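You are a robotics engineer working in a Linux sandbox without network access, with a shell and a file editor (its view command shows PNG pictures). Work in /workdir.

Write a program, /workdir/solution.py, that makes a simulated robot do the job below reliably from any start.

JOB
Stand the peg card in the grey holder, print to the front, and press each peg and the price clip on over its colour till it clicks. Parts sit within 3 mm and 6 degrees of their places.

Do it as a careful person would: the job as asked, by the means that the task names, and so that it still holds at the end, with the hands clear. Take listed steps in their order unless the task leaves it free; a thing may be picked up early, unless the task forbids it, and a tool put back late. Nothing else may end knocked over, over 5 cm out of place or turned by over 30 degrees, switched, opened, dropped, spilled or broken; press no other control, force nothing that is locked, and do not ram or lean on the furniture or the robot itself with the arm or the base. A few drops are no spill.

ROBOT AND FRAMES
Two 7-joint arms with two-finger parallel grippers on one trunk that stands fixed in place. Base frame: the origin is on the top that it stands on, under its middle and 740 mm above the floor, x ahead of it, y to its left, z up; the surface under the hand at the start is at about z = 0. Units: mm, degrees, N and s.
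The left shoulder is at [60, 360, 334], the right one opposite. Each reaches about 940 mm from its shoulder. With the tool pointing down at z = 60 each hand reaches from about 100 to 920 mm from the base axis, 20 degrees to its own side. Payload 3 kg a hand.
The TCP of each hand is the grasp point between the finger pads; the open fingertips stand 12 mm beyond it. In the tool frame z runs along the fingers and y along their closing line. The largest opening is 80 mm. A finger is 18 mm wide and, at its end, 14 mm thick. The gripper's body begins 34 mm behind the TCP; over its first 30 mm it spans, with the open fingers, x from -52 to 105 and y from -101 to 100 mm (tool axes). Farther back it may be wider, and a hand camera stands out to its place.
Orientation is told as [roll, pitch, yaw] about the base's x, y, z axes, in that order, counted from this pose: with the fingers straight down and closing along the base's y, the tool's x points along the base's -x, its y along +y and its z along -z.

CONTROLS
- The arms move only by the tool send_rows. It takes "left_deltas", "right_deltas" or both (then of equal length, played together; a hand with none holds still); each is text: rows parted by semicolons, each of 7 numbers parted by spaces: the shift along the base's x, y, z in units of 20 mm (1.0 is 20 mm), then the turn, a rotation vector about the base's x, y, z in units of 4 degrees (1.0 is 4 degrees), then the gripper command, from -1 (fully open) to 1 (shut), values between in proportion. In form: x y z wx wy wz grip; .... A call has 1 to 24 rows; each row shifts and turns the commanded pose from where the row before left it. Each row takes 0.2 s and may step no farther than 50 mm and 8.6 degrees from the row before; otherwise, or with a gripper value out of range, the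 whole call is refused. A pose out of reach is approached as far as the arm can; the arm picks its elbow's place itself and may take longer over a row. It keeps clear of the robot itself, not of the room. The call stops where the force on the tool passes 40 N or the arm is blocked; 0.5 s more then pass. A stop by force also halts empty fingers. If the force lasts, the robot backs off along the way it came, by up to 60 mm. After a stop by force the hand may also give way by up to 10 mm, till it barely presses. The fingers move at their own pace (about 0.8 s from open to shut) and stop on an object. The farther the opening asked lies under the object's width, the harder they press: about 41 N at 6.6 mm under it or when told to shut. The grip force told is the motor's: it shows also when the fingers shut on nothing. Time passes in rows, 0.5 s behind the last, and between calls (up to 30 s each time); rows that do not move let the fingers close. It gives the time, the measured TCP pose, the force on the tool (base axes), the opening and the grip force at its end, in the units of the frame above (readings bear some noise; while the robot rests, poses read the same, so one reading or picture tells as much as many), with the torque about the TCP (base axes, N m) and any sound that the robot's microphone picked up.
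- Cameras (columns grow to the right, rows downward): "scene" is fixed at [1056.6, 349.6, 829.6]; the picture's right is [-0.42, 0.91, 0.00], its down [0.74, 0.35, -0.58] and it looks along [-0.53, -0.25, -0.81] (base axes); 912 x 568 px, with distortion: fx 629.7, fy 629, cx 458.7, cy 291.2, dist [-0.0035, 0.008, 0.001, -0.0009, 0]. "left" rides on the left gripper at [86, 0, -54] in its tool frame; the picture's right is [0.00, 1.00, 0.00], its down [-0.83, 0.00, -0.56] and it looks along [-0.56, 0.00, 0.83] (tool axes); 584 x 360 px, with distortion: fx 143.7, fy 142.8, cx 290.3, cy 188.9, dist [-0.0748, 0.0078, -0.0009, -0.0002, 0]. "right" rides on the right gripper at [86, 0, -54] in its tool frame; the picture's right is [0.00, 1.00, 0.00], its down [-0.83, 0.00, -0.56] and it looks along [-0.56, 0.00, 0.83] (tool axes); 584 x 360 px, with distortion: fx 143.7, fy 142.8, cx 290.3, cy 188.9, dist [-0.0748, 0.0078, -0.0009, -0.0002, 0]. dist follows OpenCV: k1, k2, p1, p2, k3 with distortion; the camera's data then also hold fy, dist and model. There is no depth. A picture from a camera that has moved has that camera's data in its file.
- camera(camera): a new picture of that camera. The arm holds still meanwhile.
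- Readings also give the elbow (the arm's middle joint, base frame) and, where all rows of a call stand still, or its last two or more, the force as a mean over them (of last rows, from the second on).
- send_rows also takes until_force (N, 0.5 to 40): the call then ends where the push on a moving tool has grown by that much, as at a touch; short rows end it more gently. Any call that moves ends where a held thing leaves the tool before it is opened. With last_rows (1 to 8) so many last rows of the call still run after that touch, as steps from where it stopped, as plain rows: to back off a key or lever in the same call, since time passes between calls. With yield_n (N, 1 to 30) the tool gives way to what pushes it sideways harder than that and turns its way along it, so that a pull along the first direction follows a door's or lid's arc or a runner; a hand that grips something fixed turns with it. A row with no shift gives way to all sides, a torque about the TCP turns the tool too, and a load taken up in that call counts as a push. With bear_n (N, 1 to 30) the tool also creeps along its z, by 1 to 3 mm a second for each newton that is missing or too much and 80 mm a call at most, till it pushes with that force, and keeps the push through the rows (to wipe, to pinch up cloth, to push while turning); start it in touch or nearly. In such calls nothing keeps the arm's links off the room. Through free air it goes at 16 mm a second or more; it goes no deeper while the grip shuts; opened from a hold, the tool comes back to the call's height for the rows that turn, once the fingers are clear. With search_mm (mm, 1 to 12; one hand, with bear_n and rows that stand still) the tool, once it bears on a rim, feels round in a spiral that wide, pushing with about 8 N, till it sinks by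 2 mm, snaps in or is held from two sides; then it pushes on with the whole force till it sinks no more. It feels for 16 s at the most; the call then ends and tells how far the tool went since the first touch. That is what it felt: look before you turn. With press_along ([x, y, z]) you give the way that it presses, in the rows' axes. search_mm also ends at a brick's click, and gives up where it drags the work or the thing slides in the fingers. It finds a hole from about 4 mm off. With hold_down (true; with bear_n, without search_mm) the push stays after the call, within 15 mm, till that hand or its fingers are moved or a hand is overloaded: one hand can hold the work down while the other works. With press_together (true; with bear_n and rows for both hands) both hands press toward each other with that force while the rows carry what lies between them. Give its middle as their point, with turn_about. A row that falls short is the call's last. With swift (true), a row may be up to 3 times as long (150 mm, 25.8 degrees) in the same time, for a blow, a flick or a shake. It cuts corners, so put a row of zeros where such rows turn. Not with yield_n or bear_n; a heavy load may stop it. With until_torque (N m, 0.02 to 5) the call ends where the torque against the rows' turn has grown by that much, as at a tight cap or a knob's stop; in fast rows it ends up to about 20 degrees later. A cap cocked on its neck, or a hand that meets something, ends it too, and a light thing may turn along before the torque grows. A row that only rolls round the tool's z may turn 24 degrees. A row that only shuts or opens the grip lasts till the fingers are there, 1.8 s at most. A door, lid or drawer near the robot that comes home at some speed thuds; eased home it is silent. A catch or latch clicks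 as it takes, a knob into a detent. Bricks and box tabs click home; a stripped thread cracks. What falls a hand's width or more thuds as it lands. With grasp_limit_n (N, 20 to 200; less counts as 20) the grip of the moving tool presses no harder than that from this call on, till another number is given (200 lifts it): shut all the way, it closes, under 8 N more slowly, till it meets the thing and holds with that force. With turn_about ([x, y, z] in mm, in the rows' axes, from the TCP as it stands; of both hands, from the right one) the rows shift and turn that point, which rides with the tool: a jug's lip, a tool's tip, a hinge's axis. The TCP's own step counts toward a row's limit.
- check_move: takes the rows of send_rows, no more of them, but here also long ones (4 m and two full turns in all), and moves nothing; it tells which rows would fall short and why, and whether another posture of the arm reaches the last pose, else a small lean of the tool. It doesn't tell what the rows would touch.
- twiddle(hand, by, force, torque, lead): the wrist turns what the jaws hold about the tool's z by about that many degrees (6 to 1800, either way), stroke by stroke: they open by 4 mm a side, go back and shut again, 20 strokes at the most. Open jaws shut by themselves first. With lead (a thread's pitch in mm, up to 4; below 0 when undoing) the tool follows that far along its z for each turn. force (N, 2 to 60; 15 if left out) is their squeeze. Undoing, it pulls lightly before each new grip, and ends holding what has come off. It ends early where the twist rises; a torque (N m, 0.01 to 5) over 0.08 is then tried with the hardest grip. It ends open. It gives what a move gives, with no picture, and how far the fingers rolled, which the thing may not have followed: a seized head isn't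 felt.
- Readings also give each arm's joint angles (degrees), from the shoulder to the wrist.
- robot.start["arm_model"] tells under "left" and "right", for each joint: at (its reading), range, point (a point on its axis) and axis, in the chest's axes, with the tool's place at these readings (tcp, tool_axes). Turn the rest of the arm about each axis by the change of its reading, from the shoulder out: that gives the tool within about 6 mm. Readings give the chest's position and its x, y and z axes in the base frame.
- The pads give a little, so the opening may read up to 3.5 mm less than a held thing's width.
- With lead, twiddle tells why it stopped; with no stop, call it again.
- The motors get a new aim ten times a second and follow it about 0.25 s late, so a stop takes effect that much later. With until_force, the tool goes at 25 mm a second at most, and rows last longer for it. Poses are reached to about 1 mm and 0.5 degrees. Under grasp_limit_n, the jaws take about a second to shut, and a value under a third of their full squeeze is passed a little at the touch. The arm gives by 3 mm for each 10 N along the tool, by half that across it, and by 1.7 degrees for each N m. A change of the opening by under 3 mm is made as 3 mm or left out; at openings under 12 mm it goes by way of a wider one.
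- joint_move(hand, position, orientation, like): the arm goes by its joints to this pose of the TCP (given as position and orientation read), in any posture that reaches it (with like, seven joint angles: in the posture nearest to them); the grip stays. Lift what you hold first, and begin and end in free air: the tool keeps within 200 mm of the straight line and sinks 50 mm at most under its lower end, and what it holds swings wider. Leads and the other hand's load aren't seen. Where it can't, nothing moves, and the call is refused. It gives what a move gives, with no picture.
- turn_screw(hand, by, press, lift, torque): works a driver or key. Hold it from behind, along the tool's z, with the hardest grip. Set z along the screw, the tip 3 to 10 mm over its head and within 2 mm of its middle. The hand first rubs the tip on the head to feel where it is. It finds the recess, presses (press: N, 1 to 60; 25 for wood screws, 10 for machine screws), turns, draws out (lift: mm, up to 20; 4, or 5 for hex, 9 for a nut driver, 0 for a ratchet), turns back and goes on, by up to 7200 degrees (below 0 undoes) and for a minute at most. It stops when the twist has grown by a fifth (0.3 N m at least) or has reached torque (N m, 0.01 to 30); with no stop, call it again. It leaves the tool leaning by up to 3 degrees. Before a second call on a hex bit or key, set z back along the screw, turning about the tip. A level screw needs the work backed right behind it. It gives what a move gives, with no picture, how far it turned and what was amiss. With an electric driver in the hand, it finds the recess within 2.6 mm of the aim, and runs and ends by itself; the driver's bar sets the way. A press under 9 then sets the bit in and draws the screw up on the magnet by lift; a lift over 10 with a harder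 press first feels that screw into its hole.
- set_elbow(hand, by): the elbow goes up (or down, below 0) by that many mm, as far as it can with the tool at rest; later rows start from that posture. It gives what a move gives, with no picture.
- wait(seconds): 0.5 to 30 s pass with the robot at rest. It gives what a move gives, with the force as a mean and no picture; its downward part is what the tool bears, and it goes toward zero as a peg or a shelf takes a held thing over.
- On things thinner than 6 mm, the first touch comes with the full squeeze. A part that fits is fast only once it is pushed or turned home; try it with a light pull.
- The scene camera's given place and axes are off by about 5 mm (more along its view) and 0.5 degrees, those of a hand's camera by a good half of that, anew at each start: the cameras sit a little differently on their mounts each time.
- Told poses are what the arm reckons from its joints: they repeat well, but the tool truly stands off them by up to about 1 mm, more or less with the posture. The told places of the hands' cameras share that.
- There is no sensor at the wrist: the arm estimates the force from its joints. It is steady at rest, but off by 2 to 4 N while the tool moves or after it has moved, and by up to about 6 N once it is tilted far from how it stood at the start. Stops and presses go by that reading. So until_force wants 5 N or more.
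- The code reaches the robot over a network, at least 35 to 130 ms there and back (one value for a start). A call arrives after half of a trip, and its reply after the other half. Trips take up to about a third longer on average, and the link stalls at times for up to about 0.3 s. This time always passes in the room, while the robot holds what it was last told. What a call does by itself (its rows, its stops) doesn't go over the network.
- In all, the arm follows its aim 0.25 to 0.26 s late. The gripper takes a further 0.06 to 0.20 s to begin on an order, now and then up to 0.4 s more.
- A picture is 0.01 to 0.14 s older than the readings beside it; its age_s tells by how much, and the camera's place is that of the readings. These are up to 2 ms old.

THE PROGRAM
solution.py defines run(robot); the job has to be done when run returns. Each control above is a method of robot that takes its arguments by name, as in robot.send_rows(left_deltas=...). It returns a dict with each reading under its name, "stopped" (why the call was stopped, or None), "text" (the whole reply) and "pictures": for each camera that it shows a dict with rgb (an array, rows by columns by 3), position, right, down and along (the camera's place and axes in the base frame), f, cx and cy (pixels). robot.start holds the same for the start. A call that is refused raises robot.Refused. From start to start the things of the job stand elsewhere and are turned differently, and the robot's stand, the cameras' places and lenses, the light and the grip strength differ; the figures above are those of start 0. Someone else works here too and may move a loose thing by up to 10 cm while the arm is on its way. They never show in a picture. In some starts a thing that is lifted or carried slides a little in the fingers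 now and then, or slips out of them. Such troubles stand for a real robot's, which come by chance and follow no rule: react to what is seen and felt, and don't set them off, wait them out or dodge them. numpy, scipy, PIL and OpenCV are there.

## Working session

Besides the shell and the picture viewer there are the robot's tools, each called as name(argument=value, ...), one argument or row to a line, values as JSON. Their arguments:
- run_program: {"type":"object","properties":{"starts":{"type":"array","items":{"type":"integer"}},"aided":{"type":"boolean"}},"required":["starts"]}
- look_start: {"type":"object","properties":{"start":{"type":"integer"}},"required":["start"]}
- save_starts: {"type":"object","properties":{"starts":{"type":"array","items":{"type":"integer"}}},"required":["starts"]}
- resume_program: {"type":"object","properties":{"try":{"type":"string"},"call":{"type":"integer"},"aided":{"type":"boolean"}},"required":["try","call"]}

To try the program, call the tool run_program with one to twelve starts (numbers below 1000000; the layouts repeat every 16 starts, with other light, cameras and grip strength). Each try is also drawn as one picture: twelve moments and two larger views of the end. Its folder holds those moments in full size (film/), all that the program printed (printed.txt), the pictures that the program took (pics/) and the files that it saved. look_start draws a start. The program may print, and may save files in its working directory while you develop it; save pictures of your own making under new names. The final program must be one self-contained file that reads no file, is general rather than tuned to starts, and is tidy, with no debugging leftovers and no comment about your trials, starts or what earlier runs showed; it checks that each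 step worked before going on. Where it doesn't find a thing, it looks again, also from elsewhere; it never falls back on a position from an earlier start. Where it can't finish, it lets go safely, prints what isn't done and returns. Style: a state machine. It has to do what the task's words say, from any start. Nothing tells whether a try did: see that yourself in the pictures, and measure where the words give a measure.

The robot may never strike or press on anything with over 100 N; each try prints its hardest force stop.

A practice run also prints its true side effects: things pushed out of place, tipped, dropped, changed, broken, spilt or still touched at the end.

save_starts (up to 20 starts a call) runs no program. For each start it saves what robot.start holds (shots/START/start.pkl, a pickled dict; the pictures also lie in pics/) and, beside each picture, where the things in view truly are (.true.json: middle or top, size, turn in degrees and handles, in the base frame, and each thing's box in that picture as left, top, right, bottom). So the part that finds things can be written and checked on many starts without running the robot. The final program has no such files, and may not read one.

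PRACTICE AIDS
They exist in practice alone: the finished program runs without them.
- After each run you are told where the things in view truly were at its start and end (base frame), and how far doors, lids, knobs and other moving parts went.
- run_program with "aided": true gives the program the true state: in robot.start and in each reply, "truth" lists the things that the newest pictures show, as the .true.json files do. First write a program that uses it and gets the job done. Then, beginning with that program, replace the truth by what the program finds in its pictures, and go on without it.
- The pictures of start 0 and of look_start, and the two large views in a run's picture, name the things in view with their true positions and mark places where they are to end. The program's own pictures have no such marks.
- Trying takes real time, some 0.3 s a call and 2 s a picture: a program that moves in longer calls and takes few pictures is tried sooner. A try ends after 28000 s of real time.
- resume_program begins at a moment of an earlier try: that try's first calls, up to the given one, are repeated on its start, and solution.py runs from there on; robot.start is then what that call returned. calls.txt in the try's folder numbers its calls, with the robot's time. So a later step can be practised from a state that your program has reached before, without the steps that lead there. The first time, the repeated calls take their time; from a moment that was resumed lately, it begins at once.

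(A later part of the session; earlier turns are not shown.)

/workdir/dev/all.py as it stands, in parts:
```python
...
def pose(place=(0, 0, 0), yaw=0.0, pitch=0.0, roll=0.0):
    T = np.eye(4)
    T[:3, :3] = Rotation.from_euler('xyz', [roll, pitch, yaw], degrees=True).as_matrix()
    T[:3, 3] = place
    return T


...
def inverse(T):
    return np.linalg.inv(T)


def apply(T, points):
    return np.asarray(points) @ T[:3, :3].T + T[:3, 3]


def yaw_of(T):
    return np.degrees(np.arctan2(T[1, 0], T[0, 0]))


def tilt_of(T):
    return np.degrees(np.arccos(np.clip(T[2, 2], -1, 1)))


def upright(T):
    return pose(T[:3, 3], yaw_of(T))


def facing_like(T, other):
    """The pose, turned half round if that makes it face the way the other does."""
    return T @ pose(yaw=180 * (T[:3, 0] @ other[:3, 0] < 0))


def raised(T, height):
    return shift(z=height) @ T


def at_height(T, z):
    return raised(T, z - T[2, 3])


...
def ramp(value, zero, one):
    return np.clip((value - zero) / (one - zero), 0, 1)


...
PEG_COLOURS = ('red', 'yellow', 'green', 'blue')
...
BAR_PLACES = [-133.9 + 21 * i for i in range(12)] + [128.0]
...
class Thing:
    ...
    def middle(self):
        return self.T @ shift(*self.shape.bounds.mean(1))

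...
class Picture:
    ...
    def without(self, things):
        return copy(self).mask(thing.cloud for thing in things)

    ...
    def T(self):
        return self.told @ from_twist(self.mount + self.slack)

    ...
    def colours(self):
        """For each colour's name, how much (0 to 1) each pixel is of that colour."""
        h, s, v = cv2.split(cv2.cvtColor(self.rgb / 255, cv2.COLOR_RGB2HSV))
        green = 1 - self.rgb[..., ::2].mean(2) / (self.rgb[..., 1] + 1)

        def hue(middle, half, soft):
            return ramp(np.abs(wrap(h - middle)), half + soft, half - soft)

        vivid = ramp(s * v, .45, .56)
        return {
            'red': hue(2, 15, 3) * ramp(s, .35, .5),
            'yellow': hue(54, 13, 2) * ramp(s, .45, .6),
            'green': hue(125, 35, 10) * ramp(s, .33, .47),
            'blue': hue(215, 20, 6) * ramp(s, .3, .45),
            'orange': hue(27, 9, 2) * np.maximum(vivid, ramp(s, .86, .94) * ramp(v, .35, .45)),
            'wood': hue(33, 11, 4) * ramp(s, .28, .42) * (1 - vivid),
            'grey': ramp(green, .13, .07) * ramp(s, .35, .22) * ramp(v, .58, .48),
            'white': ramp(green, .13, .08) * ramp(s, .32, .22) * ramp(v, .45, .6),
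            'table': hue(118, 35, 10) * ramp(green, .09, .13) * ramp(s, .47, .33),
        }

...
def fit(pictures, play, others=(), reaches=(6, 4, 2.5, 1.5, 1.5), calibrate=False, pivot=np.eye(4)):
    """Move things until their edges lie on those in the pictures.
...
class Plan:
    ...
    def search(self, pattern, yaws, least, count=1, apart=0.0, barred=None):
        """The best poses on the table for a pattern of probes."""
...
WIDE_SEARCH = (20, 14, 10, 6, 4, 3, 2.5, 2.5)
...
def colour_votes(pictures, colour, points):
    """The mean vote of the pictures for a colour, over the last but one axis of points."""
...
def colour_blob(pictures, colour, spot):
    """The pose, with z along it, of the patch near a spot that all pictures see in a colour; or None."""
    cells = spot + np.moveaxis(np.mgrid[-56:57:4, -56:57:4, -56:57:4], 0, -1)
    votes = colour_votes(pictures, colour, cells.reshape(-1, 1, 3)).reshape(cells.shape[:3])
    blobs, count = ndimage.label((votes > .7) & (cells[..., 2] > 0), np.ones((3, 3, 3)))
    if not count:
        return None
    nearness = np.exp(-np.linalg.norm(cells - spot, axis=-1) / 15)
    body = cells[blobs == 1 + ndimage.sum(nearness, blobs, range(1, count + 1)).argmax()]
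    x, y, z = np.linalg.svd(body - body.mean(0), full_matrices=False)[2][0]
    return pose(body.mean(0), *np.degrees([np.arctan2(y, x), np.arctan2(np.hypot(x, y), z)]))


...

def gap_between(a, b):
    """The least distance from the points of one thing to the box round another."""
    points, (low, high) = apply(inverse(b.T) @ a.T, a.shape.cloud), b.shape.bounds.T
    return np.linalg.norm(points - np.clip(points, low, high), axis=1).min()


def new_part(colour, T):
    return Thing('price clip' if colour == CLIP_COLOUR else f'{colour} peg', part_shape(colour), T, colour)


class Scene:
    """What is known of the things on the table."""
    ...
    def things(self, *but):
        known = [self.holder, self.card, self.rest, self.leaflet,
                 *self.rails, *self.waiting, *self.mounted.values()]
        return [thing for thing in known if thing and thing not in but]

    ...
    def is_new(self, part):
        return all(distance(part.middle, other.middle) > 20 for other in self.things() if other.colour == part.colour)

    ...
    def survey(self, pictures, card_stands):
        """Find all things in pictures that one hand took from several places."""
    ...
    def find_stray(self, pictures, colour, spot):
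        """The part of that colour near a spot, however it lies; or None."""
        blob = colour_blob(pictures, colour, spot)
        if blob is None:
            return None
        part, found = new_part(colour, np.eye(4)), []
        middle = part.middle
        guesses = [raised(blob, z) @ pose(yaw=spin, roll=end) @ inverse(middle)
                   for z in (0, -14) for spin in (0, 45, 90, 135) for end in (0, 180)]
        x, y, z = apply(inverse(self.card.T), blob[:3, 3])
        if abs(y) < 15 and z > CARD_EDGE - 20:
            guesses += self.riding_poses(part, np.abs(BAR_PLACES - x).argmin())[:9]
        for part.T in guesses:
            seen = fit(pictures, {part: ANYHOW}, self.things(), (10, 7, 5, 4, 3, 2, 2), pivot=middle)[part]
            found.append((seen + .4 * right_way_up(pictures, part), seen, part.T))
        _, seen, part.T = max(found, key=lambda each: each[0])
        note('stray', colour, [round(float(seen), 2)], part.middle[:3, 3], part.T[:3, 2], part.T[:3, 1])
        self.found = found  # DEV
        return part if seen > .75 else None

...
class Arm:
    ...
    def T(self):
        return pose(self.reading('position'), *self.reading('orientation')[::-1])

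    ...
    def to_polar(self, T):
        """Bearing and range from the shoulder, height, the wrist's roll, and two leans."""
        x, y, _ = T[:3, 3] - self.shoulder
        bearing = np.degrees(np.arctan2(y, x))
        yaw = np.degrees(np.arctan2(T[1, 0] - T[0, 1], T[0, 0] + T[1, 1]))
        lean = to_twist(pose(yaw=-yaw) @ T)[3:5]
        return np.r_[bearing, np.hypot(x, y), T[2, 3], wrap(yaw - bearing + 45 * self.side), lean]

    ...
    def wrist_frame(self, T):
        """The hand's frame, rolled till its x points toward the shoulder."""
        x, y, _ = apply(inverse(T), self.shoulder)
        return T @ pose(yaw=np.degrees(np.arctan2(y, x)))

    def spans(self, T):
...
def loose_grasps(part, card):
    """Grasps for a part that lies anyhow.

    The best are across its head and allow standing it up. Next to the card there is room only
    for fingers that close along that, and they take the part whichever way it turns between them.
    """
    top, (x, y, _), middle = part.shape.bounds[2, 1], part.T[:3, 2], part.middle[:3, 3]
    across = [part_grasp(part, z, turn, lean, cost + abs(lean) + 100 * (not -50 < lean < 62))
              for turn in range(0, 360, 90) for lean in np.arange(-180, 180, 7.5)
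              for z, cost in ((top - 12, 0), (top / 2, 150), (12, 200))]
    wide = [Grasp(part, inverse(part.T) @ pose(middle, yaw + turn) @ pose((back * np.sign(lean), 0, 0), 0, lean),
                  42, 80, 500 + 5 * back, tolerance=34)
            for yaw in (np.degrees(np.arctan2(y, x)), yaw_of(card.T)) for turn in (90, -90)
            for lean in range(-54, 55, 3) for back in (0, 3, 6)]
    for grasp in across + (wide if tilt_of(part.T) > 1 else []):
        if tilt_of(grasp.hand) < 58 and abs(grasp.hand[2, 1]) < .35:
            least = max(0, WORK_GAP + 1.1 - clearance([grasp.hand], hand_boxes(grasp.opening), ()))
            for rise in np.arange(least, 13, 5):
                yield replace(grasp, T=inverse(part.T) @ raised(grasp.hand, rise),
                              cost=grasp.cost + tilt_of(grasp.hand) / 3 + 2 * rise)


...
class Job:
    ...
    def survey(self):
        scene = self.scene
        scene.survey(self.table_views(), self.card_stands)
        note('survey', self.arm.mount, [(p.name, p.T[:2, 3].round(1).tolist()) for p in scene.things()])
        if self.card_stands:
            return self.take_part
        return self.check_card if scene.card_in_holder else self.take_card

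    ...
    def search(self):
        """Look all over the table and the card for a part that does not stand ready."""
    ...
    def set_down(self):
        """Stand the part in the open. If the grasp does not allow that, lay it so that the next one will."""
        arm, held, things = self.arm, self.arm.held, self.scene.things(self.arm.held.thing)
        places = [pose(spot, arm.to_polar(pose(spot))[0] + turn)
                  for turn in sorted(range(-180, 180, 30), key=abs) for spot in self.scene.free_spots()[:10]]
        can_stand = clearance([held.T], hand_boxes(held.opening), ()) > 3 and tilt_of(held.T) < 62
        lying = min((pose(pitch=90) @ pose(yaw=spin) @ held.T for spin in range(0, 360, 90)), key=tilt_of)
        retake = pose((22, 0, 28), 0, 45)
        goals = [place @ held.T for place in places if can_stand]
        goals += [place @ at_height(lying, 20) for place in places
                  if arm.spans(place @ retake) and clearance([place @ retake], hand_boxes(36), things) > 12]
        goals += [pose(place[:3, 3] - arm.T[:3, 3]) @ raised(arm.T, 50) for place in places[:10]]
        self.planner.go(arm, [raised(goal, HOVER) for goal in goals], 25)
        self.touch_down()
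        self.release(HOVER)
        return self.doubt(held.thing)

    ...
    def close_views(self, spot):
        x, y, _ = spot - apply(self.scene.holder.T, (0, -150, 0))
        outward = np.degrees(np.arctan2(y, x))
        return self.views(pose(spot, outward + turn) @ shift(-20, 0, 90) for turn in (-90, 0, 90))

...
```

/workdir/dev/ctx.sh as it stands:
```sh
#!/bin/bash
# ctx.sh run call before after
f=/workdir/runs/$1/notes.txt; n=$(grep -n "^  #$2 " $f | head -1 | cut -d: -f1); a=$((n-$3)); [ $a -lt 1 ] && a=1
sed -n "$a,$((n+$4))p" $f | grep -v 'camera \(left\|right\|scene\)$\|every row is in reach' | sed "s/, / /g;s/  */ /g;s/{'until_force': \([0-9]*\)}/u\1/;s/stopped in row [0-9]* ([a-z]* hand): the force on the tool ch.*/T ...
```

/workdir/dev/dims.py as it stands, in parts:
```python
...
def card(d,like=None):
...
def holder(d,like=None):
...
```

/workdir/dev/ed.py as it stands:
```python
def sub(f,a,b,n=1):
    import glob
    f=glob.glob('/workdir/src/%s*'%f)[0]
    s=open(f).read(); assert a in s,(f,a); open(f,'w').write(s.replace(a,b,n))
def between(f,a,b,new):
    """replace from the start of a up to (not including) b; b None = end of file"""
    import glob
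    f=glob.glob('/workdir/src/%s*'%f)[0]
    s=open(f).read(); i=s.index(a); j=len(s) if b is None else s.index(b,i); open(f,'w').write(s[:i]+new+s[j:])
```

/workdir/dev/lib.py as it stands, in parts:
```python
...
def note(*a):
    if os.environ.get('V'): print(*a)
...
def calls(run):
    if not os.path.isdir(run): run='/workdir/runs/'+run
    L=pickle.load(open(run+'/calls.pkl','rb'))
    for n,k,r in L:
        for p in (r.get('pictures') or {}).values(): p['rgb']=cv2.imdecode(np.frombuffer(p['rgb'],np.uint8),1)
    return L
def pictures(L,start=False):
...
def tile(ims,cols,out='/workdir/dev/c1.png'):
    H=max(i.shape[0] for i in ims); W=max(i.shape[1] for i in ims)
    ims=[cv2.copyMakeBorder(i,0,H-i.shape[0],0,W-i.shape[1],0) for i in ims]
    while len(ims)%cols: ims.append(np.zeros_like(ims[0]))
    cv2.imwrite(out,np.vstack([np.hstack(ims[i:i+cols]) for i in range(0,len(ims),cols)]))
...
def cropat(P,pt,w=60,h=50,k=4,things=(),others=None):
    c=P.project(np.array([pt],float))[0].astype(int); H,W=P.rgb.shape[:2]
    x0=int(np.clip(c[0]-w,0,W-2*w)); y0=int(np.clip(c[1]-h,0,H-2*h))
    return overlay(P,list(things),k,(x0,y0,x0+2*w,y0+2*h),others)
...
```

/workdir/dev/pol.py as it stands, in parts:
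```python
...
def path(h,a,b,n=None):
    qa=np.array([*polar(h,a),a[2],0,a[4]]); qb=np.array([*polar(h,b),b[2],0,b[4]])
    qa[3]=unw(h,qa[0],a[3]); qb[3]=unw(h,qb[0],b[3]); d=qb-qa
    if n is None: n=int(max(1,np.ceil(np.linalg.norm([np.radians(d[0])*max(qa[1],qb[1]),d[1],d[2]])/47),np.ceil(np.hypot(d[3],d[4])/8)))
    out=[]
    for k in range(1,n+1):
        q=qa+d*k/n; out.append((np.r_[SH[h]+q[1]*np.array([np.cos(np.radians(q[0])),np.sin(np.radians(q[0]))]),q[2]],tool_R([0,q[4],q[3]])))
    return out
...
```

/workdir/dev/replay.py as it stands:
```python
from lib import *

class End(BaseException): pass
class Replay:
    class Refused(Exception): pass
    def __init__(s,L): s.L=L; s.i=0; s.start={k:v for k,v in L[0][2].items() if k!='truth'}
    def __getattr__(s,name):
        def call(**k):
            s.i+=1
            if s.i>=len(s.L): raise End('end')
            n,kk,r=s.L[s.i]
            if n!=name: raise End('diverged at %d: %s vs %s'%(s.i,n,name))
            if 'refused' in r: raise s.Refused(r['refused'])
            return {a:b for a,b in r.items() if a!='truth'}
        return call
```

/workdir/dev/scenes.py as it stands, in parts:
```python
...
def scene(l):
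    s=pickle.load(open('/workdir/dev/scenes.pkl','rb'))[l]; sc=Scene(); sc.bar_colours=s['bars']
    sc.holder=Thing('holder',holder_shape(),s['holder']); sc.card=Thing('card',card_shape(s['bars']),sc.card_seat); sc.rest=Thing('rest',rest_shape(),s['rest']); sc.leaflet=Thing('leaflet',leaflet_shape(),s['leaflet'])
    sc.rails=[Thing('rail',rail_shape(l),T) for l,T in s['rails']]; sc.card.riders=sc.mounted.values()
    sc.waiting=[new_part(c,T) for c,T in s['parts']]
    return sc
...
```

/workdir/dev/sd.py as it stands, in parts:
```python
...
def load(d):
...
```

```bash
cd /workdir/dev && python - <<'E'
from ed import *
sub('30',"'yellow': hue(54, 13, 2) * ramp(s, .45, .6),","'yellow': hue(55.5, 11.5, 2) * ramp(s, .45, .6) * ramp(s + v, 1.05, 1.2),")
sub('45','''def gap_between(a, b):''','''def flattened(part):
    """The pose nearest to a part's own in which it lies on one of its sides."""
    x, y, _ = part.T[:3, 2]
    sides = [pose(part.middle[:3, 3], np.degrees(np.arctan2(y, x)), 90) @ pose(yaw=spin) for spin in range(0, 360, 90)]
    return max(sides, key=lambda T: np.trace(inverse(T) @ part.middle)) @ inverse(part.middle) @ part.T


def gap_between(a, b):''')
sub('45','''        note('stray',''','''        if part.middle[2, 3] < 13 and abs(part.T[2, 2]) < .13:
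            part.T = flattened(part)
        note('stray',''')
sub('45',"return part if seen > .75 else None","return part if seen > .66 else None")
E
cat > sv.py <<'E'
"""survey regression over all logged runs"""
from lib import *
def build():
    D=[]
    for r in sorted(glob.glob('/workdir/runs/0[123]*_start*')):
        if not os.path.exists(r+'/notes.txt') or int(r[14:17])<17: continue
        cams=[]
        for l in open(r+'/notes.txt'):
            if m:=re.match(r'  #(\d+) camera (left|right)',l): cams.append(int(m[1]))
            if l.startswith('survey'): break
        else: continue
        L=pickle.load(open(r+'/calls.pkl','rb'))[:cams[-1]+1]
        D.append((r[14:],L))
    pickle.dump(D,open('sv.pkl','wb'))
def one(d):
    run,L=d
    for n,kk,r in L:
        for p in (r.get('pictures') or {}).values(): p['rgb']=cv2.imdecode(np.frombuffer(p['rgb'],np.uint8),1)
    allp=pictures(L); ps=allp[-4:]; fit([p for p in allp[:4] if p.cam==ps[0].cam],{},(),WIDE_SEARCH,calibrate=True)
    sc=Scene()
    try: sc.survey(ps,False)
    except Trouble as e: return run+' TROUBLE '+str(e)
    ok=sc.bar_colours==list(PEG_COLOURS)*3+['orange'] and Counter(p.colour for p in sc.waiting)==Counter(sc.bar_colours) and len(sc.rails)==3
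    bars=apply(sc.card.T,[[(x,-1.5,z) for z in (65,80,95)] for x in BAR_PLACES[1:-1:4]])
    ys=[colour_votes(ps,'yellow',apply(p.T,[[(dx,0,67.5-dz) for dx in (-3.7,0,3.7) for dz in (5,15,25)]]))[0] for p in sc.waiting if p.colour=='yellow']
    return '%s%s %.2f %.2f'%(run[9:],'' if ok else ' BAD %d %d'%(len(sc.waiting),len(sc.rails)),colour_votes(ps,'yellow',bars).min(),min(ys))
if __name__=='__main__':
    if len(sys.argv)>1: build()
    from multiprocessing import Pool
    print(' | '.join(Pool(2).map(one,pickle.load(open('sv.pkl','rb')))))
E
OMP_NUM_THREADS=1 OPENBLAS_NUM_THREADS=1 timeout 570 python sv.py build
```

```text
32 0.90 0.85 | 35 0.59 0.90 | 37 0.96 0.89 | 43 0.54 0.83 | 14 0.83 0.95 | 3 0.83 0.91 | 8 0.74 1.00 | 1600 0.82 0.80 | 1602 0.57 0.87 | 1603 0.53 0.80 | 1604 0.85 0.98 | 1605 0.78 0.88 | 1606 0.79 0.85 | 1608 0.80 1.00 | 1611 0.62 0.81 | 1612 0.75 0.90 | 1613 0.98 0.92 | 1614 0.83 0.98 | 48 0.90 0.84 | 49 0.99 0.84 | 51 0.59 0.86 | 53 0.75 0.87 | 55 0.70 0.88 | 57 0.99 0.88 | 1601 0.85 0.84 | 1602 0.55 0.88 | 3206 0.77 0.82 | 3207 0.99 0.90 | 3208 0.65 0.99 | 3209 0.97 0.87 | 3212 0.75 0.87 | 3214 0.66 0.88 | 1602 0.58 0.88 | 3202 0.55 0.87 | 3218 0.51 0.84 | 1602 0.57 0.89 | 3202 0.55 0.85 | 3218 0.51 0.84 | 1602 0.55 0.88 | 3202 0.55 0.85 | 57 1.00 0.88 | 1611 0.62 0.83 | 1613 0.97 0.94 | 48 0.91 0.84 | 49 1.00 0.87 | 51 0.57 0.86 | 53 0.75 0.88 | 1611 0.61 0.84 | 1613 0.98 0.91 | 3214 0.66 0.89 | 51 0.58 0.86 | 53 0.76 0.90 | 4801 0.98 0.84 | 4802 0.56 0.84 | 4803 0.57 0.89 | 4806 0.77 0.82 | 4808 0.62 0.99 | 4811 0.62 0.86 | 4812 BAD 13 4 0.75 0.89 | 4814 0.86 0.94
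```

```bash
cd /workdir/dev && grep -h "^survey" ../runs/028_start4812/notes.txt | cut -c1-420; grep -c "'rail'.*'rail'.*'rail'.*'rail'" ../runs/0[12]*/notes.txt | grep -v ":0"; cat > u4.py <<'E'
from sd import *
def one(a):
    i,d=a
    sc,ps=load(d); t=d['truth']
    if np.linalg.norm(d['mid']-t['centre'])>30 or t['centre'][2]==46:
        p=sc.find_stray(ps,d['colour'],d['mid']); return '%d false->%s'%(i,p and (p.middle[:3,3].round(),sc.is_new(p)))
    p=sc.find_stray(ps,d['colour'],np.add(t['centre'],(8,-8,0)))
    if p is None: return '%d NONE %.2f'%(i,max(f[1] for f in sc.found))
    return '%d %s %.2f e%.1f t%d/%d y%.2f'%(i,d['colour'][0],max(sc.found,key=lambda f:f[0])[1],np.linalg.norm(p.middle[:3,3]-t['centre']),tilt_of(p.T),t['tilt'],p.T[2,1])
from multiprocessing import Pool
for f in sys.argv[1:]: print(' | '.join(Pool(2).map(one,list(enumerate(pickle.load(open('sd%s.pkl'%f,'rb')))))))
E
OMP_NUM_THREADS=1 OPENBLAS_NUM_THREADS=1 timeout 570 python u4.py 027 020
```

```text
survey [-2.31  2.52 -1.18  0.45  0.21 -0.09] [('holder', [400.6, -50.3]), ('card', [446.9, 34.9]), ('card rest', [447.1, 34.8]), ('leaflet', [436.0, 245.9]), ('rail', [676.2, -189.9]), ('rail', [247.8, -170.7]), ('rail', [1076.1, -19.1]), ('rail', [679.8, -56.8]), ('red peg', [660.4, -180.9]), ('blue peg', [598.5, -144.6]), ('blue peg', [629.2, -162.8]), ('green peg', [691.6, -199.1]), ('green peg', [753.4, -235.7]),
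../runs/014_start3/notes.txt:4
../runs/015_start17/notes.txt:1
../runs/016_start400001/notes.txt:1
../runs/028_start4812/notes.txt:1
0 false->(array([ 361., -145.,   46.]), True) | 1 false->None | 2 false->None | 3 r 0.95 e0.7 t31/30 y-0.02 | 4 g 0.97 e1.1 t11/11 y0.00 | 5 NONE 0.50 | 6 false->None | 7 false->(array([ 372., -262.,   46.]), True) | 8 false->None | 9 NONE 0.50 | 10 false->None | 11 false->(array([ 404., -307.,   14.]), True) | 12 false->None | 13 r 0.94 e1.3 t27/26 y-0.00 | 14 y 0.96 e1.6 t100/100 y0.05 | 15 y 0.98 e0.7 t0/0 y0.00 | 16 b 0.96 e1.1 t61/61 y-0.02 | 17 b 0.97 e0.5 t0/0 y-0.00 | 18 g 0.99 e0.5 t90/90 y-0.00 | 19 g 0.94 e1.0 t90/90 y0.00 | 20 g 0.99 e0.5 t0/0 y-0.00 | 21 false->None | 22 false->None | 23 false->None | 24 false->None | 25 false->None | 26 r 0.97 e0.4 t12/13 y0.01 | 27 r 0.97 e0.5 t0/0 y0.00 | 28 y 0.95 e0.3 t0/0 y0.00 | 29 b 0.87 e1.9 t25/29 y0.36 | 30 g 1.00 e0.6 t0/0 y-0.01 | 31 o 0.99 e1.1 t90/90 y-1.00 | 32 o 0.99 e0.6 t1/0 y0.02 | 33 b 0.98 e1.5 t90/90 y0.00 | 34 b 0.92 e0.8 t90/90 y-0.00 | 35 b 0.99 e0.7 t0/0 y-0.00 | 36 b 0.94 e0.7 t60/62 y-0.02 | 37 b 1.00 e0.7 t90/90 y1.00 | 38 b 1.00 e0.2 t90/90 y-1.00 | 39 b 0.94 e0.9 t90/90 y1.00 | 40 b 0.96 e0.8 t0/0 y0.00 | 41 r 0.99 e0.9 t63/62 y0.01 | 42 r 1.00 e0.8 t90/90 y0.00 | 43 r 0.96 e0.6 t0/0 y0.01 | 44 o 0.92 e1.0 t0/0 y-0.00 | 45 b 0.94 e1.2 t89/90 y0.00 | 46 b 0.94 e3.3 t89/90 y0.00 | 47 b 0.91 e1.4 t89/90 y0.00 | 48 y 0.96 e1.6 t90/90 y-0.00 | 49 y 1.00 e1.4 t89/90 y-0.00 | 50 y 0.99 e1.3 t0/0 y0.00 | 51 r 0.99 e1.7 t90/90 y0.00 | 52 r 0.99 e1.4 t90/90 y0.00 | 53 r 1.00 e1.9 t0/0 y-0.01 | 54 g 0.96 e1.5 t90/90 y-0.00 | 55 g 0.87 e1.8 t90/90 y-0.00 | 56 g 0.87 e1.3 t90/90 y-0.00 | 57 g 0.93 e1.3 t90/90 y0.00 | 58 g 0.98 e0.8 t0/0 y0.00 | 59 NONE 0.66
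0 y 1.00 e2.0 t89/90 y-0.00 | 1 r 0.96 e1.7 t61/61 y-0.07 | 2 r 0.98 e0.6 t0/0 y0.00 | 3 g 0.95 e1.0 t51/52 y0.03 | 4 g 0.99 e0.7 t0/0 y0.00 | 5 o 0.97 e1.0 t1/1 y-0.03 | 6 o 0.98 e1.2 t1/1 y0.03 | 7 false->None | 8 y 0.99 e0.8 t0/0 y0.01 | 9 r 0.98 e0.9 t2/3 y0.01 | 10 r 0.99 e0.5 t0/0 y0.00 | 11 b 0.98 e1.5 t1/3 y0.01 | 12 b 0.96 e1.4 t1/0 y-0.01 | 13 g 0.98 e0.6 t89/90 y-0.00 | 14 g 1.00 e0.2 t0/0 y0.00 | 15 o 0.86 e1.9 t89/90 y1.00 | 16 b 0.99 e1.1 t89/90 y-1.00 | 17 b 0.96 e0.5 t89/90 y-1.00 | 18 b 0.98 e0.4 t0/0 y-0.00 | 19 g 0.98 e0.9 t101/101 y-0.02 | 20 o 0.90 e1.3 t10/13 y-0.02 | 21 y 0.96 e0.7 t90/90 y1.00 | 22 r 0.99 e1.1 t24/25 y-0.42 | 23 y 1.00 e1.4 t90/90 y-1.00 | 24 y 1.00 e1.4 t179/180 y-0.00 | 25 y 0.95 e1.5 t0/2 y0.00 | 26 b 0.96 e1.2 t0/0 y0.01 | 27 g 0.99 e0.3 t90/90 y0.00 | 28 g 0.99 e0.6 t0/0 y0.00 | 29 b 0.93 e2.1 t0/0 y0.01 | 30 NONE 0.61 | 31 false->None | 32 NONE 0.69 | 33 r 0.97 e1.2 t12/12 y-0.00 | 34 r 1.00 e0.9 t0/0 y0.00 | 35 false->None | 36 y 0.93 e1.7 t90/90 y0.00 | 37 b 0.98 e1.3 t11/12 y0.01 | 38 b 0.99 e0.7 t0/0 y-0.01 | 39 false->None | 40 g 0.96 e1.5 t89/90 y0.00 | 41 g 0.99 e1.1 t90/90 y0.00 | 42 g 0.95 e1.1 t89/90 y0.00
```

```bash
cd /workdir/dev && python - <<'E'
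from ed import *
sub('45','''        blob = colour_blob(pictures, colour, spot)
''','''        alike = [thing for thing in self.things() if thing.colour == colour]
        blob = colour_blob([picture.without(alike) for picture in pictures], colour, spot)
''')
E
OMP_NUM_THREADS=1 OPENBLAS_NUM_THREADS=1 timeout 570 python u4.py 027 020 | tr '|' '\n' | grep -vE " (0\.9|1\.0)[0-9] e[01]\.|false->None" | tr '\n' '|'
cat > u5.py <<'E'
from sd import *
ims=[]
for f,i in (('027',59),('020',30),('020',32),('027',5)):
    d=pickle.load(open('sd%s.pkl'%f,'rb'))[i]; sc,ps=load(d); t=d['truth']; print(t['centre'],t['tilt'],t['yaw'])
    sc.find_stray(ps,d['colour'],np.add(t['centre'],(8,-8,0))); p=new_part(d['colour'],max(sc.found,key=lambda f:f[0])[2])
    ims+=[cropat(P,t['centre'],50,36,4,[p],sc.things()) for P in ps]
tile(ims,3)
E
python u5.py
```

```text
0 false->(array([ 361., -145.,   46.]), True) | 7 false->(array([ 372., -262.,   46.]), True) | 11 false->(array([ 404., -307.,   14.]), True) | 21 false->(array([714., 212.,  47.]), True) | 29 b 0.86 e1.7 t25/29 y0.36 | 46 b 0.94 e3.3 t89/90 y0.00 | 55 g 0.87 e1.8 t90/90 y-0.00 | 56 g 0.87 e1.3 t90/90 y-0.00 | 59 NONE 0.66|0 y 1.00 e2.4 t90/90 y-0.00 | 15 o 0.86 e1.9 t89/90 y1.00 | 29 b 0.87 e4.7 t1/0 y0.01 | 30 NONE 0.61 | 32 NONE 0.69 |[714.0, -59.0, 5.0] 90 146.0
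[760.0, -16.0, 5.0] 90 105.0
[256.0, -81.0, 6.0] 90 168.0
[404.0, -307.0, 12.0] 100 126.0
```

View /workdir/dev/c1.png

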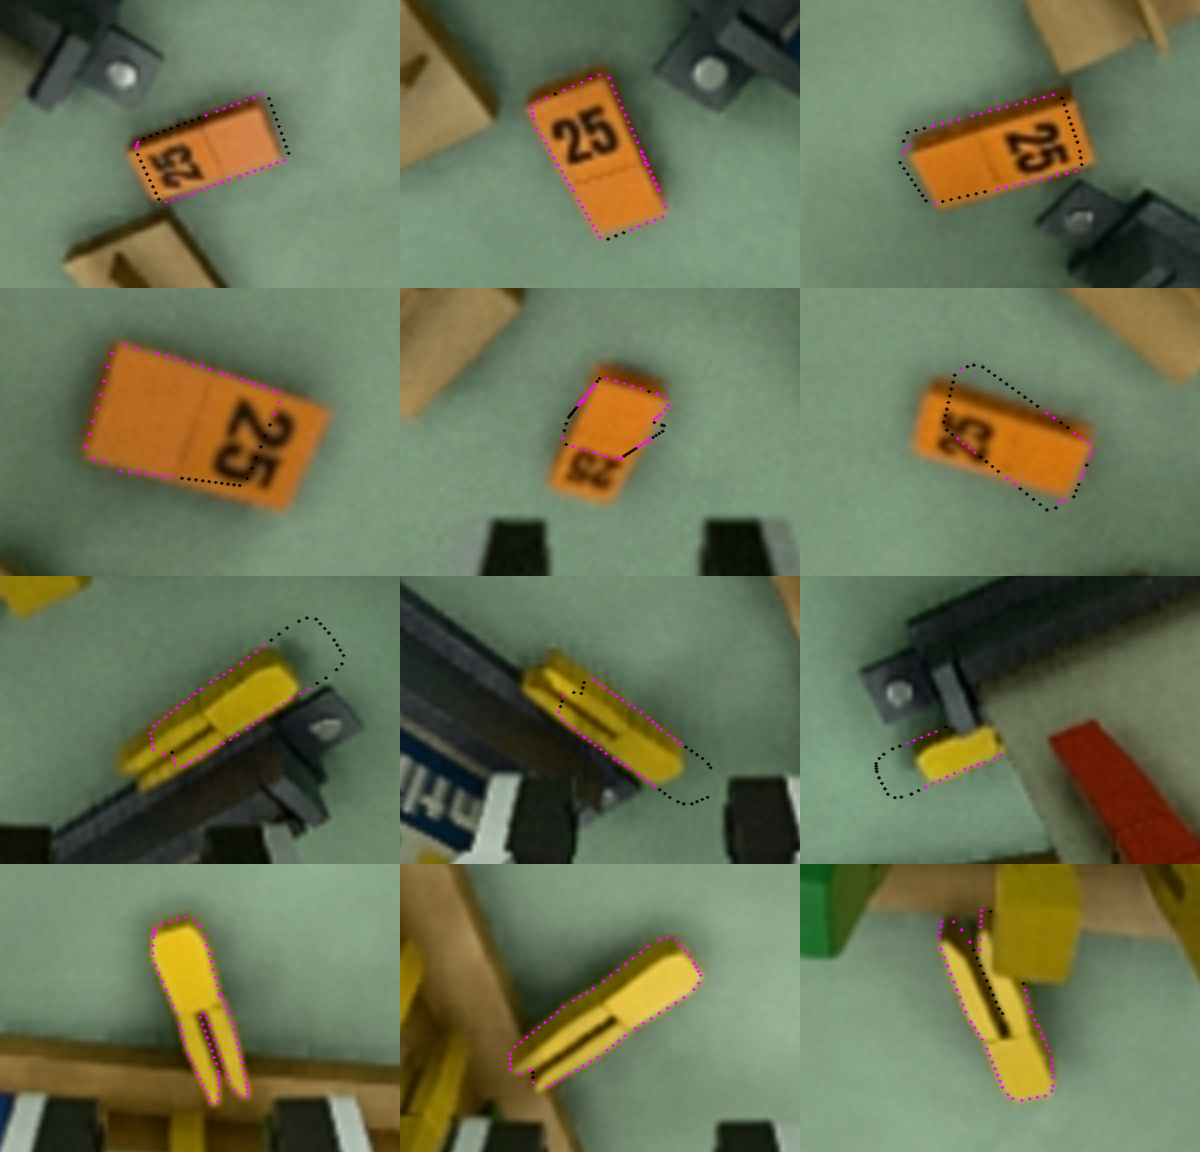

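```bash
cd /workdir/dev && python - <<'E'
from ed import *
sub('45','''def flattened(part):
    """The pose nearest to a part's own in which it lies on one of its sides."""
    x, y, _ = part.T[:3, 2]
    sides = [pose(part.middle[:3, 3], np.degrees(np.arctan2(y, x)), 90) @ pose(yaw=spin) for spin in range(0, 360, 90)]
    return max(sides, key=lambda T: np.trace(inverse(T) @ part.middle)) @ inverse(part.middle) @ part.T


''','')
sub('10','''def facing_like(''','''def lying(T):
    """The nearest pose with z level and one of the other axes upright."""
    level = pose(T[:3, 3], heading(T[:3, 2]), 90)
    return max((level @ pose(yaw=spin) for spin in range(0, 360, 90)), key=lambda side: np.trace(inverse(side) @ T))


def facing_like(''')
sub('10','''def yaw_of(T):
    return np.degrees(np.arctan2(T[1, 0], T[0, 0]))
''','''def heading(vector):
    return np.degrees(np.arctan2(vector[1], vector[0]))


def yaw_of(T):
    return heading(T[:3, 0])
''')
sub('45','''    return pose(body.mean(0), *np.degrees([np.arctan2(y, x), np.arctan2(np.hypot(x, y), z)]))''','''    return pose(body.mean(0), heading((x, y)), heading((z, np.hypot(x, y))))''')
sub('45','''        guesses = [raised(blob, z) @ pose(yaw=spin, roll=end) @ inverse(middle)
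                   for z in (0, -14) for spin in (0, 45, 90, 135) for end in (0, 180)]
''','''        bodies = [raised(blob, z) @ pose(yaw=spin) for z in (0, -14) for spin in (0, 45, 90, 135)]
        bodies += [at_height(lying(blob), 7) @ pose((0, 0, along), spin) for along in (0, 12, -12) for spin in (0, 90)]
        guesses = [body @ pose(roll=end) @ inverse(middle) for body in bodies for end in (0, 180)]
''')
sub('45',"            part.T = flattened(part)\n","            part.T = lying(part.middle) @ inverse(middle)\n")
sub('45',"seen > .66","seen > .75")
sub('50','''        x, y, _ = T[:3, 3] - self.shoulder
        bearing = np.degrees(np.arctan2(y, x))
        yaw = np.degrees(np.arctan2(T[1, 0] - T[0, 1], T[0, 0] + T[1, 1]))
''','''        x, y, _ = T[:3, 3] - self.shoulder
        bearing, yaw = heading((x, y)), heading((T[0, 0] + T[1, 1], T[1, 0] - T[0, 1]))
''')
sub('50','''        x, y, _ = apply(inverse(T), self.shoulder)
        return T @ pose(yaw=np.degrees(np.arctan2(y, x)))
''','''        return T @ pose(yaw=heading(apply(inverse(T), self.shoulder)))
''')
sub('60',"top, (x, y, _), middle = part.shape.bounds[2, 1], part.T[:3, 2], part.middle[:3, 3]","top, middle = part.shape.bounds[2, 1], part.middle[:3, 3]")
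sub('60',"(np.degrees(np.arctan2(y, x)), yaw_of(card.T))","(heading(part.T[:3, 2]), yaw_of(card.T))")
sub('70','''        x, y, _ = spot - apply(self.scene.holder.T, (0, -150, 0))
        outward = np.degrees(np.arctan2(y, x))
''','''        outward = heading(spot - apply(self.scene.holder.T, (0, -150, 0)))
''')
sub('70','''        lying = min(''','''        on_side = min(''')
sub('70','''at_height(lying, 20)''','''at_height(on_side, 20)''')
E
time OMP_NUM_THREADS=1 OPENBLAS_NUM_THREADS=1 timeout 570 python u4.py 027 020 | tr '|' '\n' > u4.txt; grep -vE " (0\.9|1\.0)[0-9] e[01]\.|false->None" u4.txt| tr '\n' '|'; echo; python - <<'E'
import re
for l in open('/workdir/dev/u4.txt'):
    m=re.search(r't(\d+)/(\d+)',l)
    if m and abs(int(m[1])-int(m[2]))>4: print(l.strip())
E
```

```text
0 false->(array([ 361., -145.,   46.]), True) | 7 false->(array([ 372., -262.,   46.]), True) | 11 false->(array([ 404., -306.,   14.]), True) | 21 false->(array([714., 212.,  47.]), True) | 29 b 0.86 e1.7 t25/29 y0.36 | 46 b 0.94 e3.2 t90/90 y0.00 | 55 g 0.88 e1.9 t90/90 y0.00 | 56 g 0.87 e1.3 t90/90 y0.00 | 29 b 0.87 e4.7 t1/0 y0.01 |
real	1m42.820s
user	3m10.440s
sys	0m0.796s
```

```bash
cd /workdir && dev/ctx.sh 027_start1611 637 0 125 135 | grep -v "^STATE\|check "
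```

```text
stray green [0.96] [569.98 -49.81 132.74] [-0.2 0.01 0.98] [-0.05 -1. -0. ]
 #639 t822 r [551.5 -80.5 204.6] [0.2 0.0 90.1] F [1.9 1.0 -0.2] w 32.8 0.1 
 #642 t824 r [600.6 -79.6 205.2] [-0.2 -0.1 89.6] F [-0.3 0.8 0.0] w 32.8 0.1 
final 10 False 0.93 [ 6.45 -1.07 23.17 1.15 11.23 -2.4 ]
 #645 t828 r [568.4 -48.1 190.2] [0.5 11.5 178.0] F [4.2 1.8 0.8] w 32.8 0.0 
 #646 t829 r [567.8 -49.4 182.5] [0.6 11.1 177.5] F [3.5 1.6 1.0] w 32.8 0.2 
 #647 t832 r [568.8 -49.0 140.3] [0.6 11.1 177.5] F [2.5 1.9 0.7] w 32.8 0.1 u9 
 #648 t833 r [568.8 -49.0 140.3] [0.8 11.6 177.6] F [1.6 2.6 0.2] w 15.8 30.7 
 #649 t834 r [576.2 -48.8 142.9] [0.3 0.0 -179.9] F [-3.2 -0.2 3.9] w 15.8 31.4 
 #650 t834 r [576.1 -49.3 142.5] [-0.2 0.0 -179.8] F [-7.6 0.4 10.0] w 15.8 30.6 
 #651 t836 r [575.7 -48.9 141.8] [-0.2 -0.2 179.8] F [-12.8 0.2 16.2] w 15.8 31.1 
 #652 t837 r [575.8 -48.4 140.8] [0.1 -0.4 -180.0] F [-18.4 0.7 22.7] w 16.0 30.5 
 #653 t838 r [578.1 -50.9 136.7] [-0.2 -0.2 -180.0] F [-12.8 2.1 20.2] w 15.8 31.0 pop 
 #654 t839 r [579.1 -49.5 136.5] [0.1 0.7 179.8] F [-9.5 -0.5 24.8] w 15.8 31.1 
 #655 t840 r [582.7 -51.3 134.1] [-0.3 0.4 179.7] F [4.1 1.4 24.1] w 15.8 30.9 pop 
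 #656 t841 r [580.7 -50.2 134.3] [-0.2 0.6 179.9] F [12.2 0.5 29.0] w 15.8 31.1 
 #657 t842 r [577.9 -49.6 134.4] [-0.1 0.2 179.8] F [16.0 0.5 32.5] w 15.8 30.8 
 #658 t843 r [576.3 -49.3 133.6] [-0.1 -0.3 -179.9] F [11.7 1.2 36.2] w 16.4 31.1 
press poppop 16.5 36
 #659 t844 r [577.6 -49.0 132.9] [-0.2 -0.5 179.7] F [-1.3 0.3 8.6] w 15.8 31.1 
 #660 t846 r [577.9 -49.2 132.9] [-0.3 -0.5 179.7] F [1.7 0.5 -1.0] w 31.9 0.0 snap snap 
 #661 t847 r [577.1 -50.7 177.9] [-0.3 -0.6 179.6] F [2.8 0.1 -1.8] w 31.9 0.1 
 #663 t853 r [451.0 -127.0 177.9] [0.2 33.1 38.6] F [-0.4 1.1 -1.2] w 31.9 0.0 
 #664 t857 r [402.0 -156.3 103.1] [0.6 46.2 -16.3] F [0.8 1.1 0.1] w 31.9 0.0 
hover blue peg 1.0 [ 0.25 -0.42 0. 0. 0. -0.02] [ 7. 0. 59.5 0. 46. 0. ]
 #666 t858 r [402.0 -158.1 95.8] [-0.1 45.9 -16.8] F [0.5 0.5 0.3] w 31.9 0.1 
 #667 t859 r [402.0 -157.7 71.4] [-0.1 46.0 -17.2] F [0.0 0.6 0.6] w 31.9 0.1 u9 
 #668 t860 r [402.0 -157.2 71.5] [-0.1 46.0 -17.2] F [0.0 0.3 0.3] w 16.1 31.2 
 #669 t862 r [401.7 -157.2 103.5] [-0.1 45.9 -17.2] F [0.1 0.0 -2.4] w 16.1 31.3 
 #671 t866 r [605.1 -49.6 197.3] [-0.1 46.2 -0.1] F [-0.5 -0.2 -1.2] w 16.1 31.0 
inhand 1.0 [ 0.01 -0.01 -0.01 -0.02 0.15 -0. ] 0.0
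lean 0.85 [-0.1 -0.01 0. 0.26 0. 0.03]
 #673 t867 r [602.5 -50.6 188.8] [0.8 46.2 0.7] F [-2.9 0.0 8.4] w 16.1 30.7 
 #674 t868 r [603.8 -49.4 188.3] [0.3 46.2 0.1] F [-3.8 0.2 13.6] w 16.2 30.9 
 #675 t869 r [603.9 -50.3 187.0] [-0.2 46.0 -0.4] F [-1.1 1.2 -1.9] w 16.1 31.4 u7 TOUCH
slid [ 0.12 -0.02 14.5 ]
TROUBLE the blue peg does not slide on
 #677 t870 r [604.4 -50.4 222.3] [-0.1 45.9 -0.4] F [-0.8 0.9 -1.2] w 16.1 31.1 
 #679 t872 r [604.0 -50.8 197.2] [0.6 46.0 0.6] F [-0.3 0.7 -0.5] w 16.1 31.4 
inhand 0.91 [ 0.01 -0.02 0.6 0.01 4.52 -0.03] 0.0
lean 0.85 [ 0.13 -0.03 -0. -0.1 -0. 0.17]
 #681 t873 r [603.5 -46.8 186.0] [-0.1 45.9 0.1] F [0.4 -0.1 0.1] w 16.1 30.9 
 #682 t875 r [603.4 -46.2 178.5] [-0.1 45.9 0.1] F [-0.5 1.2 -0.9] w 16.1 31.0 u7 TOUCH
slid [-0.5 0.61 5.99]
TROUBLE the blue peg does not slide on
 #684 t876 r [603.8 -46.4 214.0] [-0.1 45.9 0.1] F [0.0 -0.1 -2.1] w 16.1 31.1 
 #686 t877 r [604.5 -49.9 198.1] [-0.1 45.9 0.1] F [-0.9 0.5 -0.4] w 16.1 31.2 
inhand 0.91 [ 0. -0.12 0.76 -0.06 5.16 -0.08] 0.0
lean 0.84 [ 0.86 -0.02 -0. 0.11 -0. 0.13]
 #688 t879 r [604.5 -52.1 185.6] [-0.1 45.9 -0.4] F [-0.7 0.9 -0.6] w 16.0 31.0 
 #689 t880 r [604.1 -51.5 172.5] [0.2 46.4 0.5] F [-0.4 0.9 -1.3] w 16.0 30.1 u7 TOUCH
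slid [-1.06 0.86 0.05]
TROUBLE the blue peg does not slide on
 #691 t882 r [604.0 -52.3 207.6] [0.2 46.4 0.4] F [-0.4 -1.6 -0.4] w 16.0 30.9 
 #693 t884 r [604.5 -49.4 197.8] [0.3 45.8 0.0] F [-0.3 0.8 -1.4] w 16.0 31.5 
inhand 1.0 [ 0.07 -0.21 0.34 -0.23 14.33 -0.17] 2.0
lean 0.86 [ 1.11 -0.03 -0. 0.19 -0. 0.22]
 #695 t885 r [605.5 -49.6 187.1] [0.1 31.9 0.3] F [-3.8 0.4 3.8] w 16.0 31.0 
 #696 t886 r [605.7 -49.8 186.7] [0.2 31.8 0.4] F [-4.8 0.6 5.8] w 16.0 31.6 
inhand 1.0 [ 0.01 0.03 -0.32 -0.02 3.86 -0.16] 0.0
lean 0.85 [ 1.49 -0.06 -0. 0.23 0. 0.21]
 #698 t887 r [607.1 -49.9 185.5] [0.3 31.8 0.5] F [-4.7 0.4 6.4] w 16.0 31.2 
 #699 t889 r [606.2 -50.6 156.0] [0.3 31.3 -0.1] F [-1.2 0.9 1.6] w 16.0 30.6 u7 
slid [ 0.22 -0.66 -16.54]
 #700 t890 r [606.4 -49.7 153.0] [0.2 31.5 -0.1] F [-1.2 0.2 2.0] w 16.0 31.3 
 #701 t891 r [605.0 -49.8 150.0] [-0.3 31.5 0.1] F [-1.6 -0.1 3.8] w 16.0 30.4 
 #702 t892 r [605.2 -48.3 149.1] [-0.1 32.0 0.0] F [-4.2 -0.9 10.5] w 16.0 31.0 
 #703 t893 r [605.6 -49.0 148.5] [0.1 31.8 -0.2] F [-6.4 -0.7 16.4] w 16.1 31.7 
 #704 t894 r [605.9 -49.4 147.9] [0.1 31.7 -0.1] F [-9.3 -0.6 22.8] w 16.1 30.7 
 #705 t895 r [605.9 -49.2 147.1] [0.0 31.6 -0.2] F [-9.0 -1.3 27.8] w 16.1 30.7 
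 #706 t896 r [606.0 -49.4 146.7] [0.0 31.7 0.3] F [-10.7 -1.4 32.6] w 16.1 31.1 
 #707 t897 r [605.7 -49.5 145.4] [0.2 31.0 -0.1] F [-9.4 -1.0 32.2] w 16.2 31.1 
 #708 t898 r [607.0 -49.5 142.4] [0.1 31.1 -0.1] F [-1.7 0.6 25.1] w 16.4 30.6 pop 
 #709 t899 r [606.9 -49.8 139.8] [0.0 31.8 -0.1] F [0.6 0.4 28.8] w 16.3 31.0 
 #710 t900 r [606.7 -50.6 138.8] [0.1 31.6 -0.2] F [4.7 0.4 29.9] w 16.4 30.7 
 #711 t900 r [605.6 -49.5 134.8] [-0.3 31.5 0.0] F [4.0 -0.2 24.1] w 16.8 30.9 pop 
 #712 t901 r [605.5 -49.8 130.8] [0.0 31.9 0.0] F [6.7 -0.4 23.4] w 16.6 31.1 
press poppop -3.7 33
 #713 t903 r [606.7 -49.0 131.5] [-0.3 31.5 -0.1] F [-2.4 -0.3 2.7] w 16.4 31.1 
 #714 t904 r [606.9 -48.9 129.8] [-0.1 31.7 -0.1] F [-0.3 -0.1 0.6] w 32.4 0.1 
 #715 t905 r [606.4 -48.9 180.3] [-0.2 31.7 -0.1] F [1.0 0.3 -1.7] w 32.4 0.1 
 #717 t910 r [572.7 -80.5 205.4] [0.1 0.2 90.2] F [0.6 2.6 -1.2] w 32.4 0.1 
 #720 t912 r [621.8 -79.8 204.7] [0.1 -0.3 89.8] F [0.5 1.8 -1.1] w 32.4 0.0 
final 11 False 0.58 [-1.42 0.43 -2.14 0.13 -3.62 -0.02]
 #723 t919 r [596.5 -49.0 164.4] [-0.9 3.5 -180.0] F [2.3 1.6 0.6] w 32.4 0.0 
 #724 t920 r [596.6 -49.5 156.5] [-0.4 3.6 -179.9] F [1.8 1.6 -0.3] w 32.4 0.0 
 #725 t922 r [597.1 -49.0 115.5] [-0.4 3.6 -179.9] F [1.2 2.3 2.2] w 32.4 0.1 u9 
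 #726 t924 r [597.1 -49.0 115.5] [-0.4 3.6 -179.9] F [1.2 2.1 2.3] w 15.8 30.5 
```

```bash
cd /workdir && dev/ctx.sh 027_start51 558 12 8 260; python - <<'E'
import pickle
L=pickle.load(open('/workdir/runs/027_start51/calls.pkl','rb'))
for i in (556,558):
    r=L[i][2]; print(i,r['stopped'],[ (k,r[k]) for k in r if 'elbow' in k or 'joint' in k or 'position' in k])
import cv2,numpy as np
for i in range(558,562):
    if L[i][0]=='camera':
        for c,p in L[i][2]['pictures'].items(): cv2.imwrite('/workdir/dev/c1.png',cv2.imdecode(np.frombuffer(p['rgb'],np.uint8),1)[...,::-1]); print(i,c)
        break
E
```

```text
stray blue [0.94] [ 511.08 -291.87 8.97] [ 0.94 -0.33 0.01] [0.02 0.06 1. ]
STATE pick_up 7
 #552 t798 r [530.9 -299.3 50.7] [-6.1 52.0 -24.4] F [-1.4 1.3 0.2] w 24.0 0.0 
loose [ -0.6 9.54 55.55 -29.36 -29.36 -86.48] 74.04541608007558
 #553 t799 r [531.9 -299.1 43.2] [-5.4 52.2 -23.8] F [-1.9 1.3 0.4] w 24.0 0.1 
 #554 t800 r [531.5 -298.7 18.4] [-6.1 51.9 -24.4] F [-1.3 0.8 0.6] w 24.0 0.1 u9 
 #555 t802 r [531.5 -299.0 18.4] [-6.0 51.9 -24.0] F [-1.8 -0.2 -0.2] w 11.4 44.0 
 #556 t803 r [531.2 -298.7 65.3] [-6.0 51.9 -24.0] F [0.0 0.6 -1.8] w 11.4 44.6 
STATE set_down 7
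 #558 t808 r [678.0 -269.9 95.0] [1.5 -37.4 -53.7] F [-0.8 1.2 0.4] w 11.4 44.0 stopped in row 19 (right hand): the arm was blocked (forearm on something outside); the commanded pose is now 
TROUBLE the right hand did not arrive: stopped in row 19 (right hand): the arm was blocked (forearm on something outside); the commanded pose is now the measured one
STATE recover 7
 #560 t809 r [676.7 -270.7 128.1] [1.1 -37.4 -53.5] F [1.0 1.3 -0.9] w 11.4 43.8 
STATE set_down 7
 #562 t815 r [628.0 -274.2 298.2] [0.4 -37.3 83.2] F [0.1 0.6 0.1] w 11.4 44.1 
 #563 t821 r [590.5 -277.0 88.3] [-0.1 -37.3 -171.2] F [-1.4 0.8 -0.3] w 11.4 43.9 
556 None [('left_position', [459.8, 360.0, 469.6]), ('left_joint angles', [-0.9, -28.9, 0.7, 127.3, 0.3, 81.5, -0.4]), ('left_elbow', [-21.0, 358.0, 651.1]), ('right_position', [531.2, -298.7, 65.3]), ('right_joint angles', [23.9, 45.8, -25.6, 99.2, 28.0, 93.6, 4.8]), ('right_elbow', [328.9, -280.0, 500.9]), ("right joints allow a turn about the tool's z of", [130.0, -270.0]), ('chest position', [0.1, -0.0, 333.9])]
558 stopped in row 19 (right hand): the arm was blocked (forearm on something outside); the commanded pose is now the measured one [('left_position', [459.6, 360.3, 469.7]), ('left_joint angles', [-0.9, -28.9, 0.7, 127.3, 0.3, 81.4, -0.4]), ('left_elbow', [-21.0, 358.2, 650.1]), ('right_position', [678.0, -269.9, 95.0]), ('right_joint angles', [71.8, 56.8, -57.0, 119.8, 24.8, 17.6, 63.1]), ('right_elbow', [216.0, -107.0, 469.1]), ("right joints allow a turn about the tool's z of", [80.0, -330.0]), ('chest position', [-0.0, -0.0, 333.9])]
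559 scene
```

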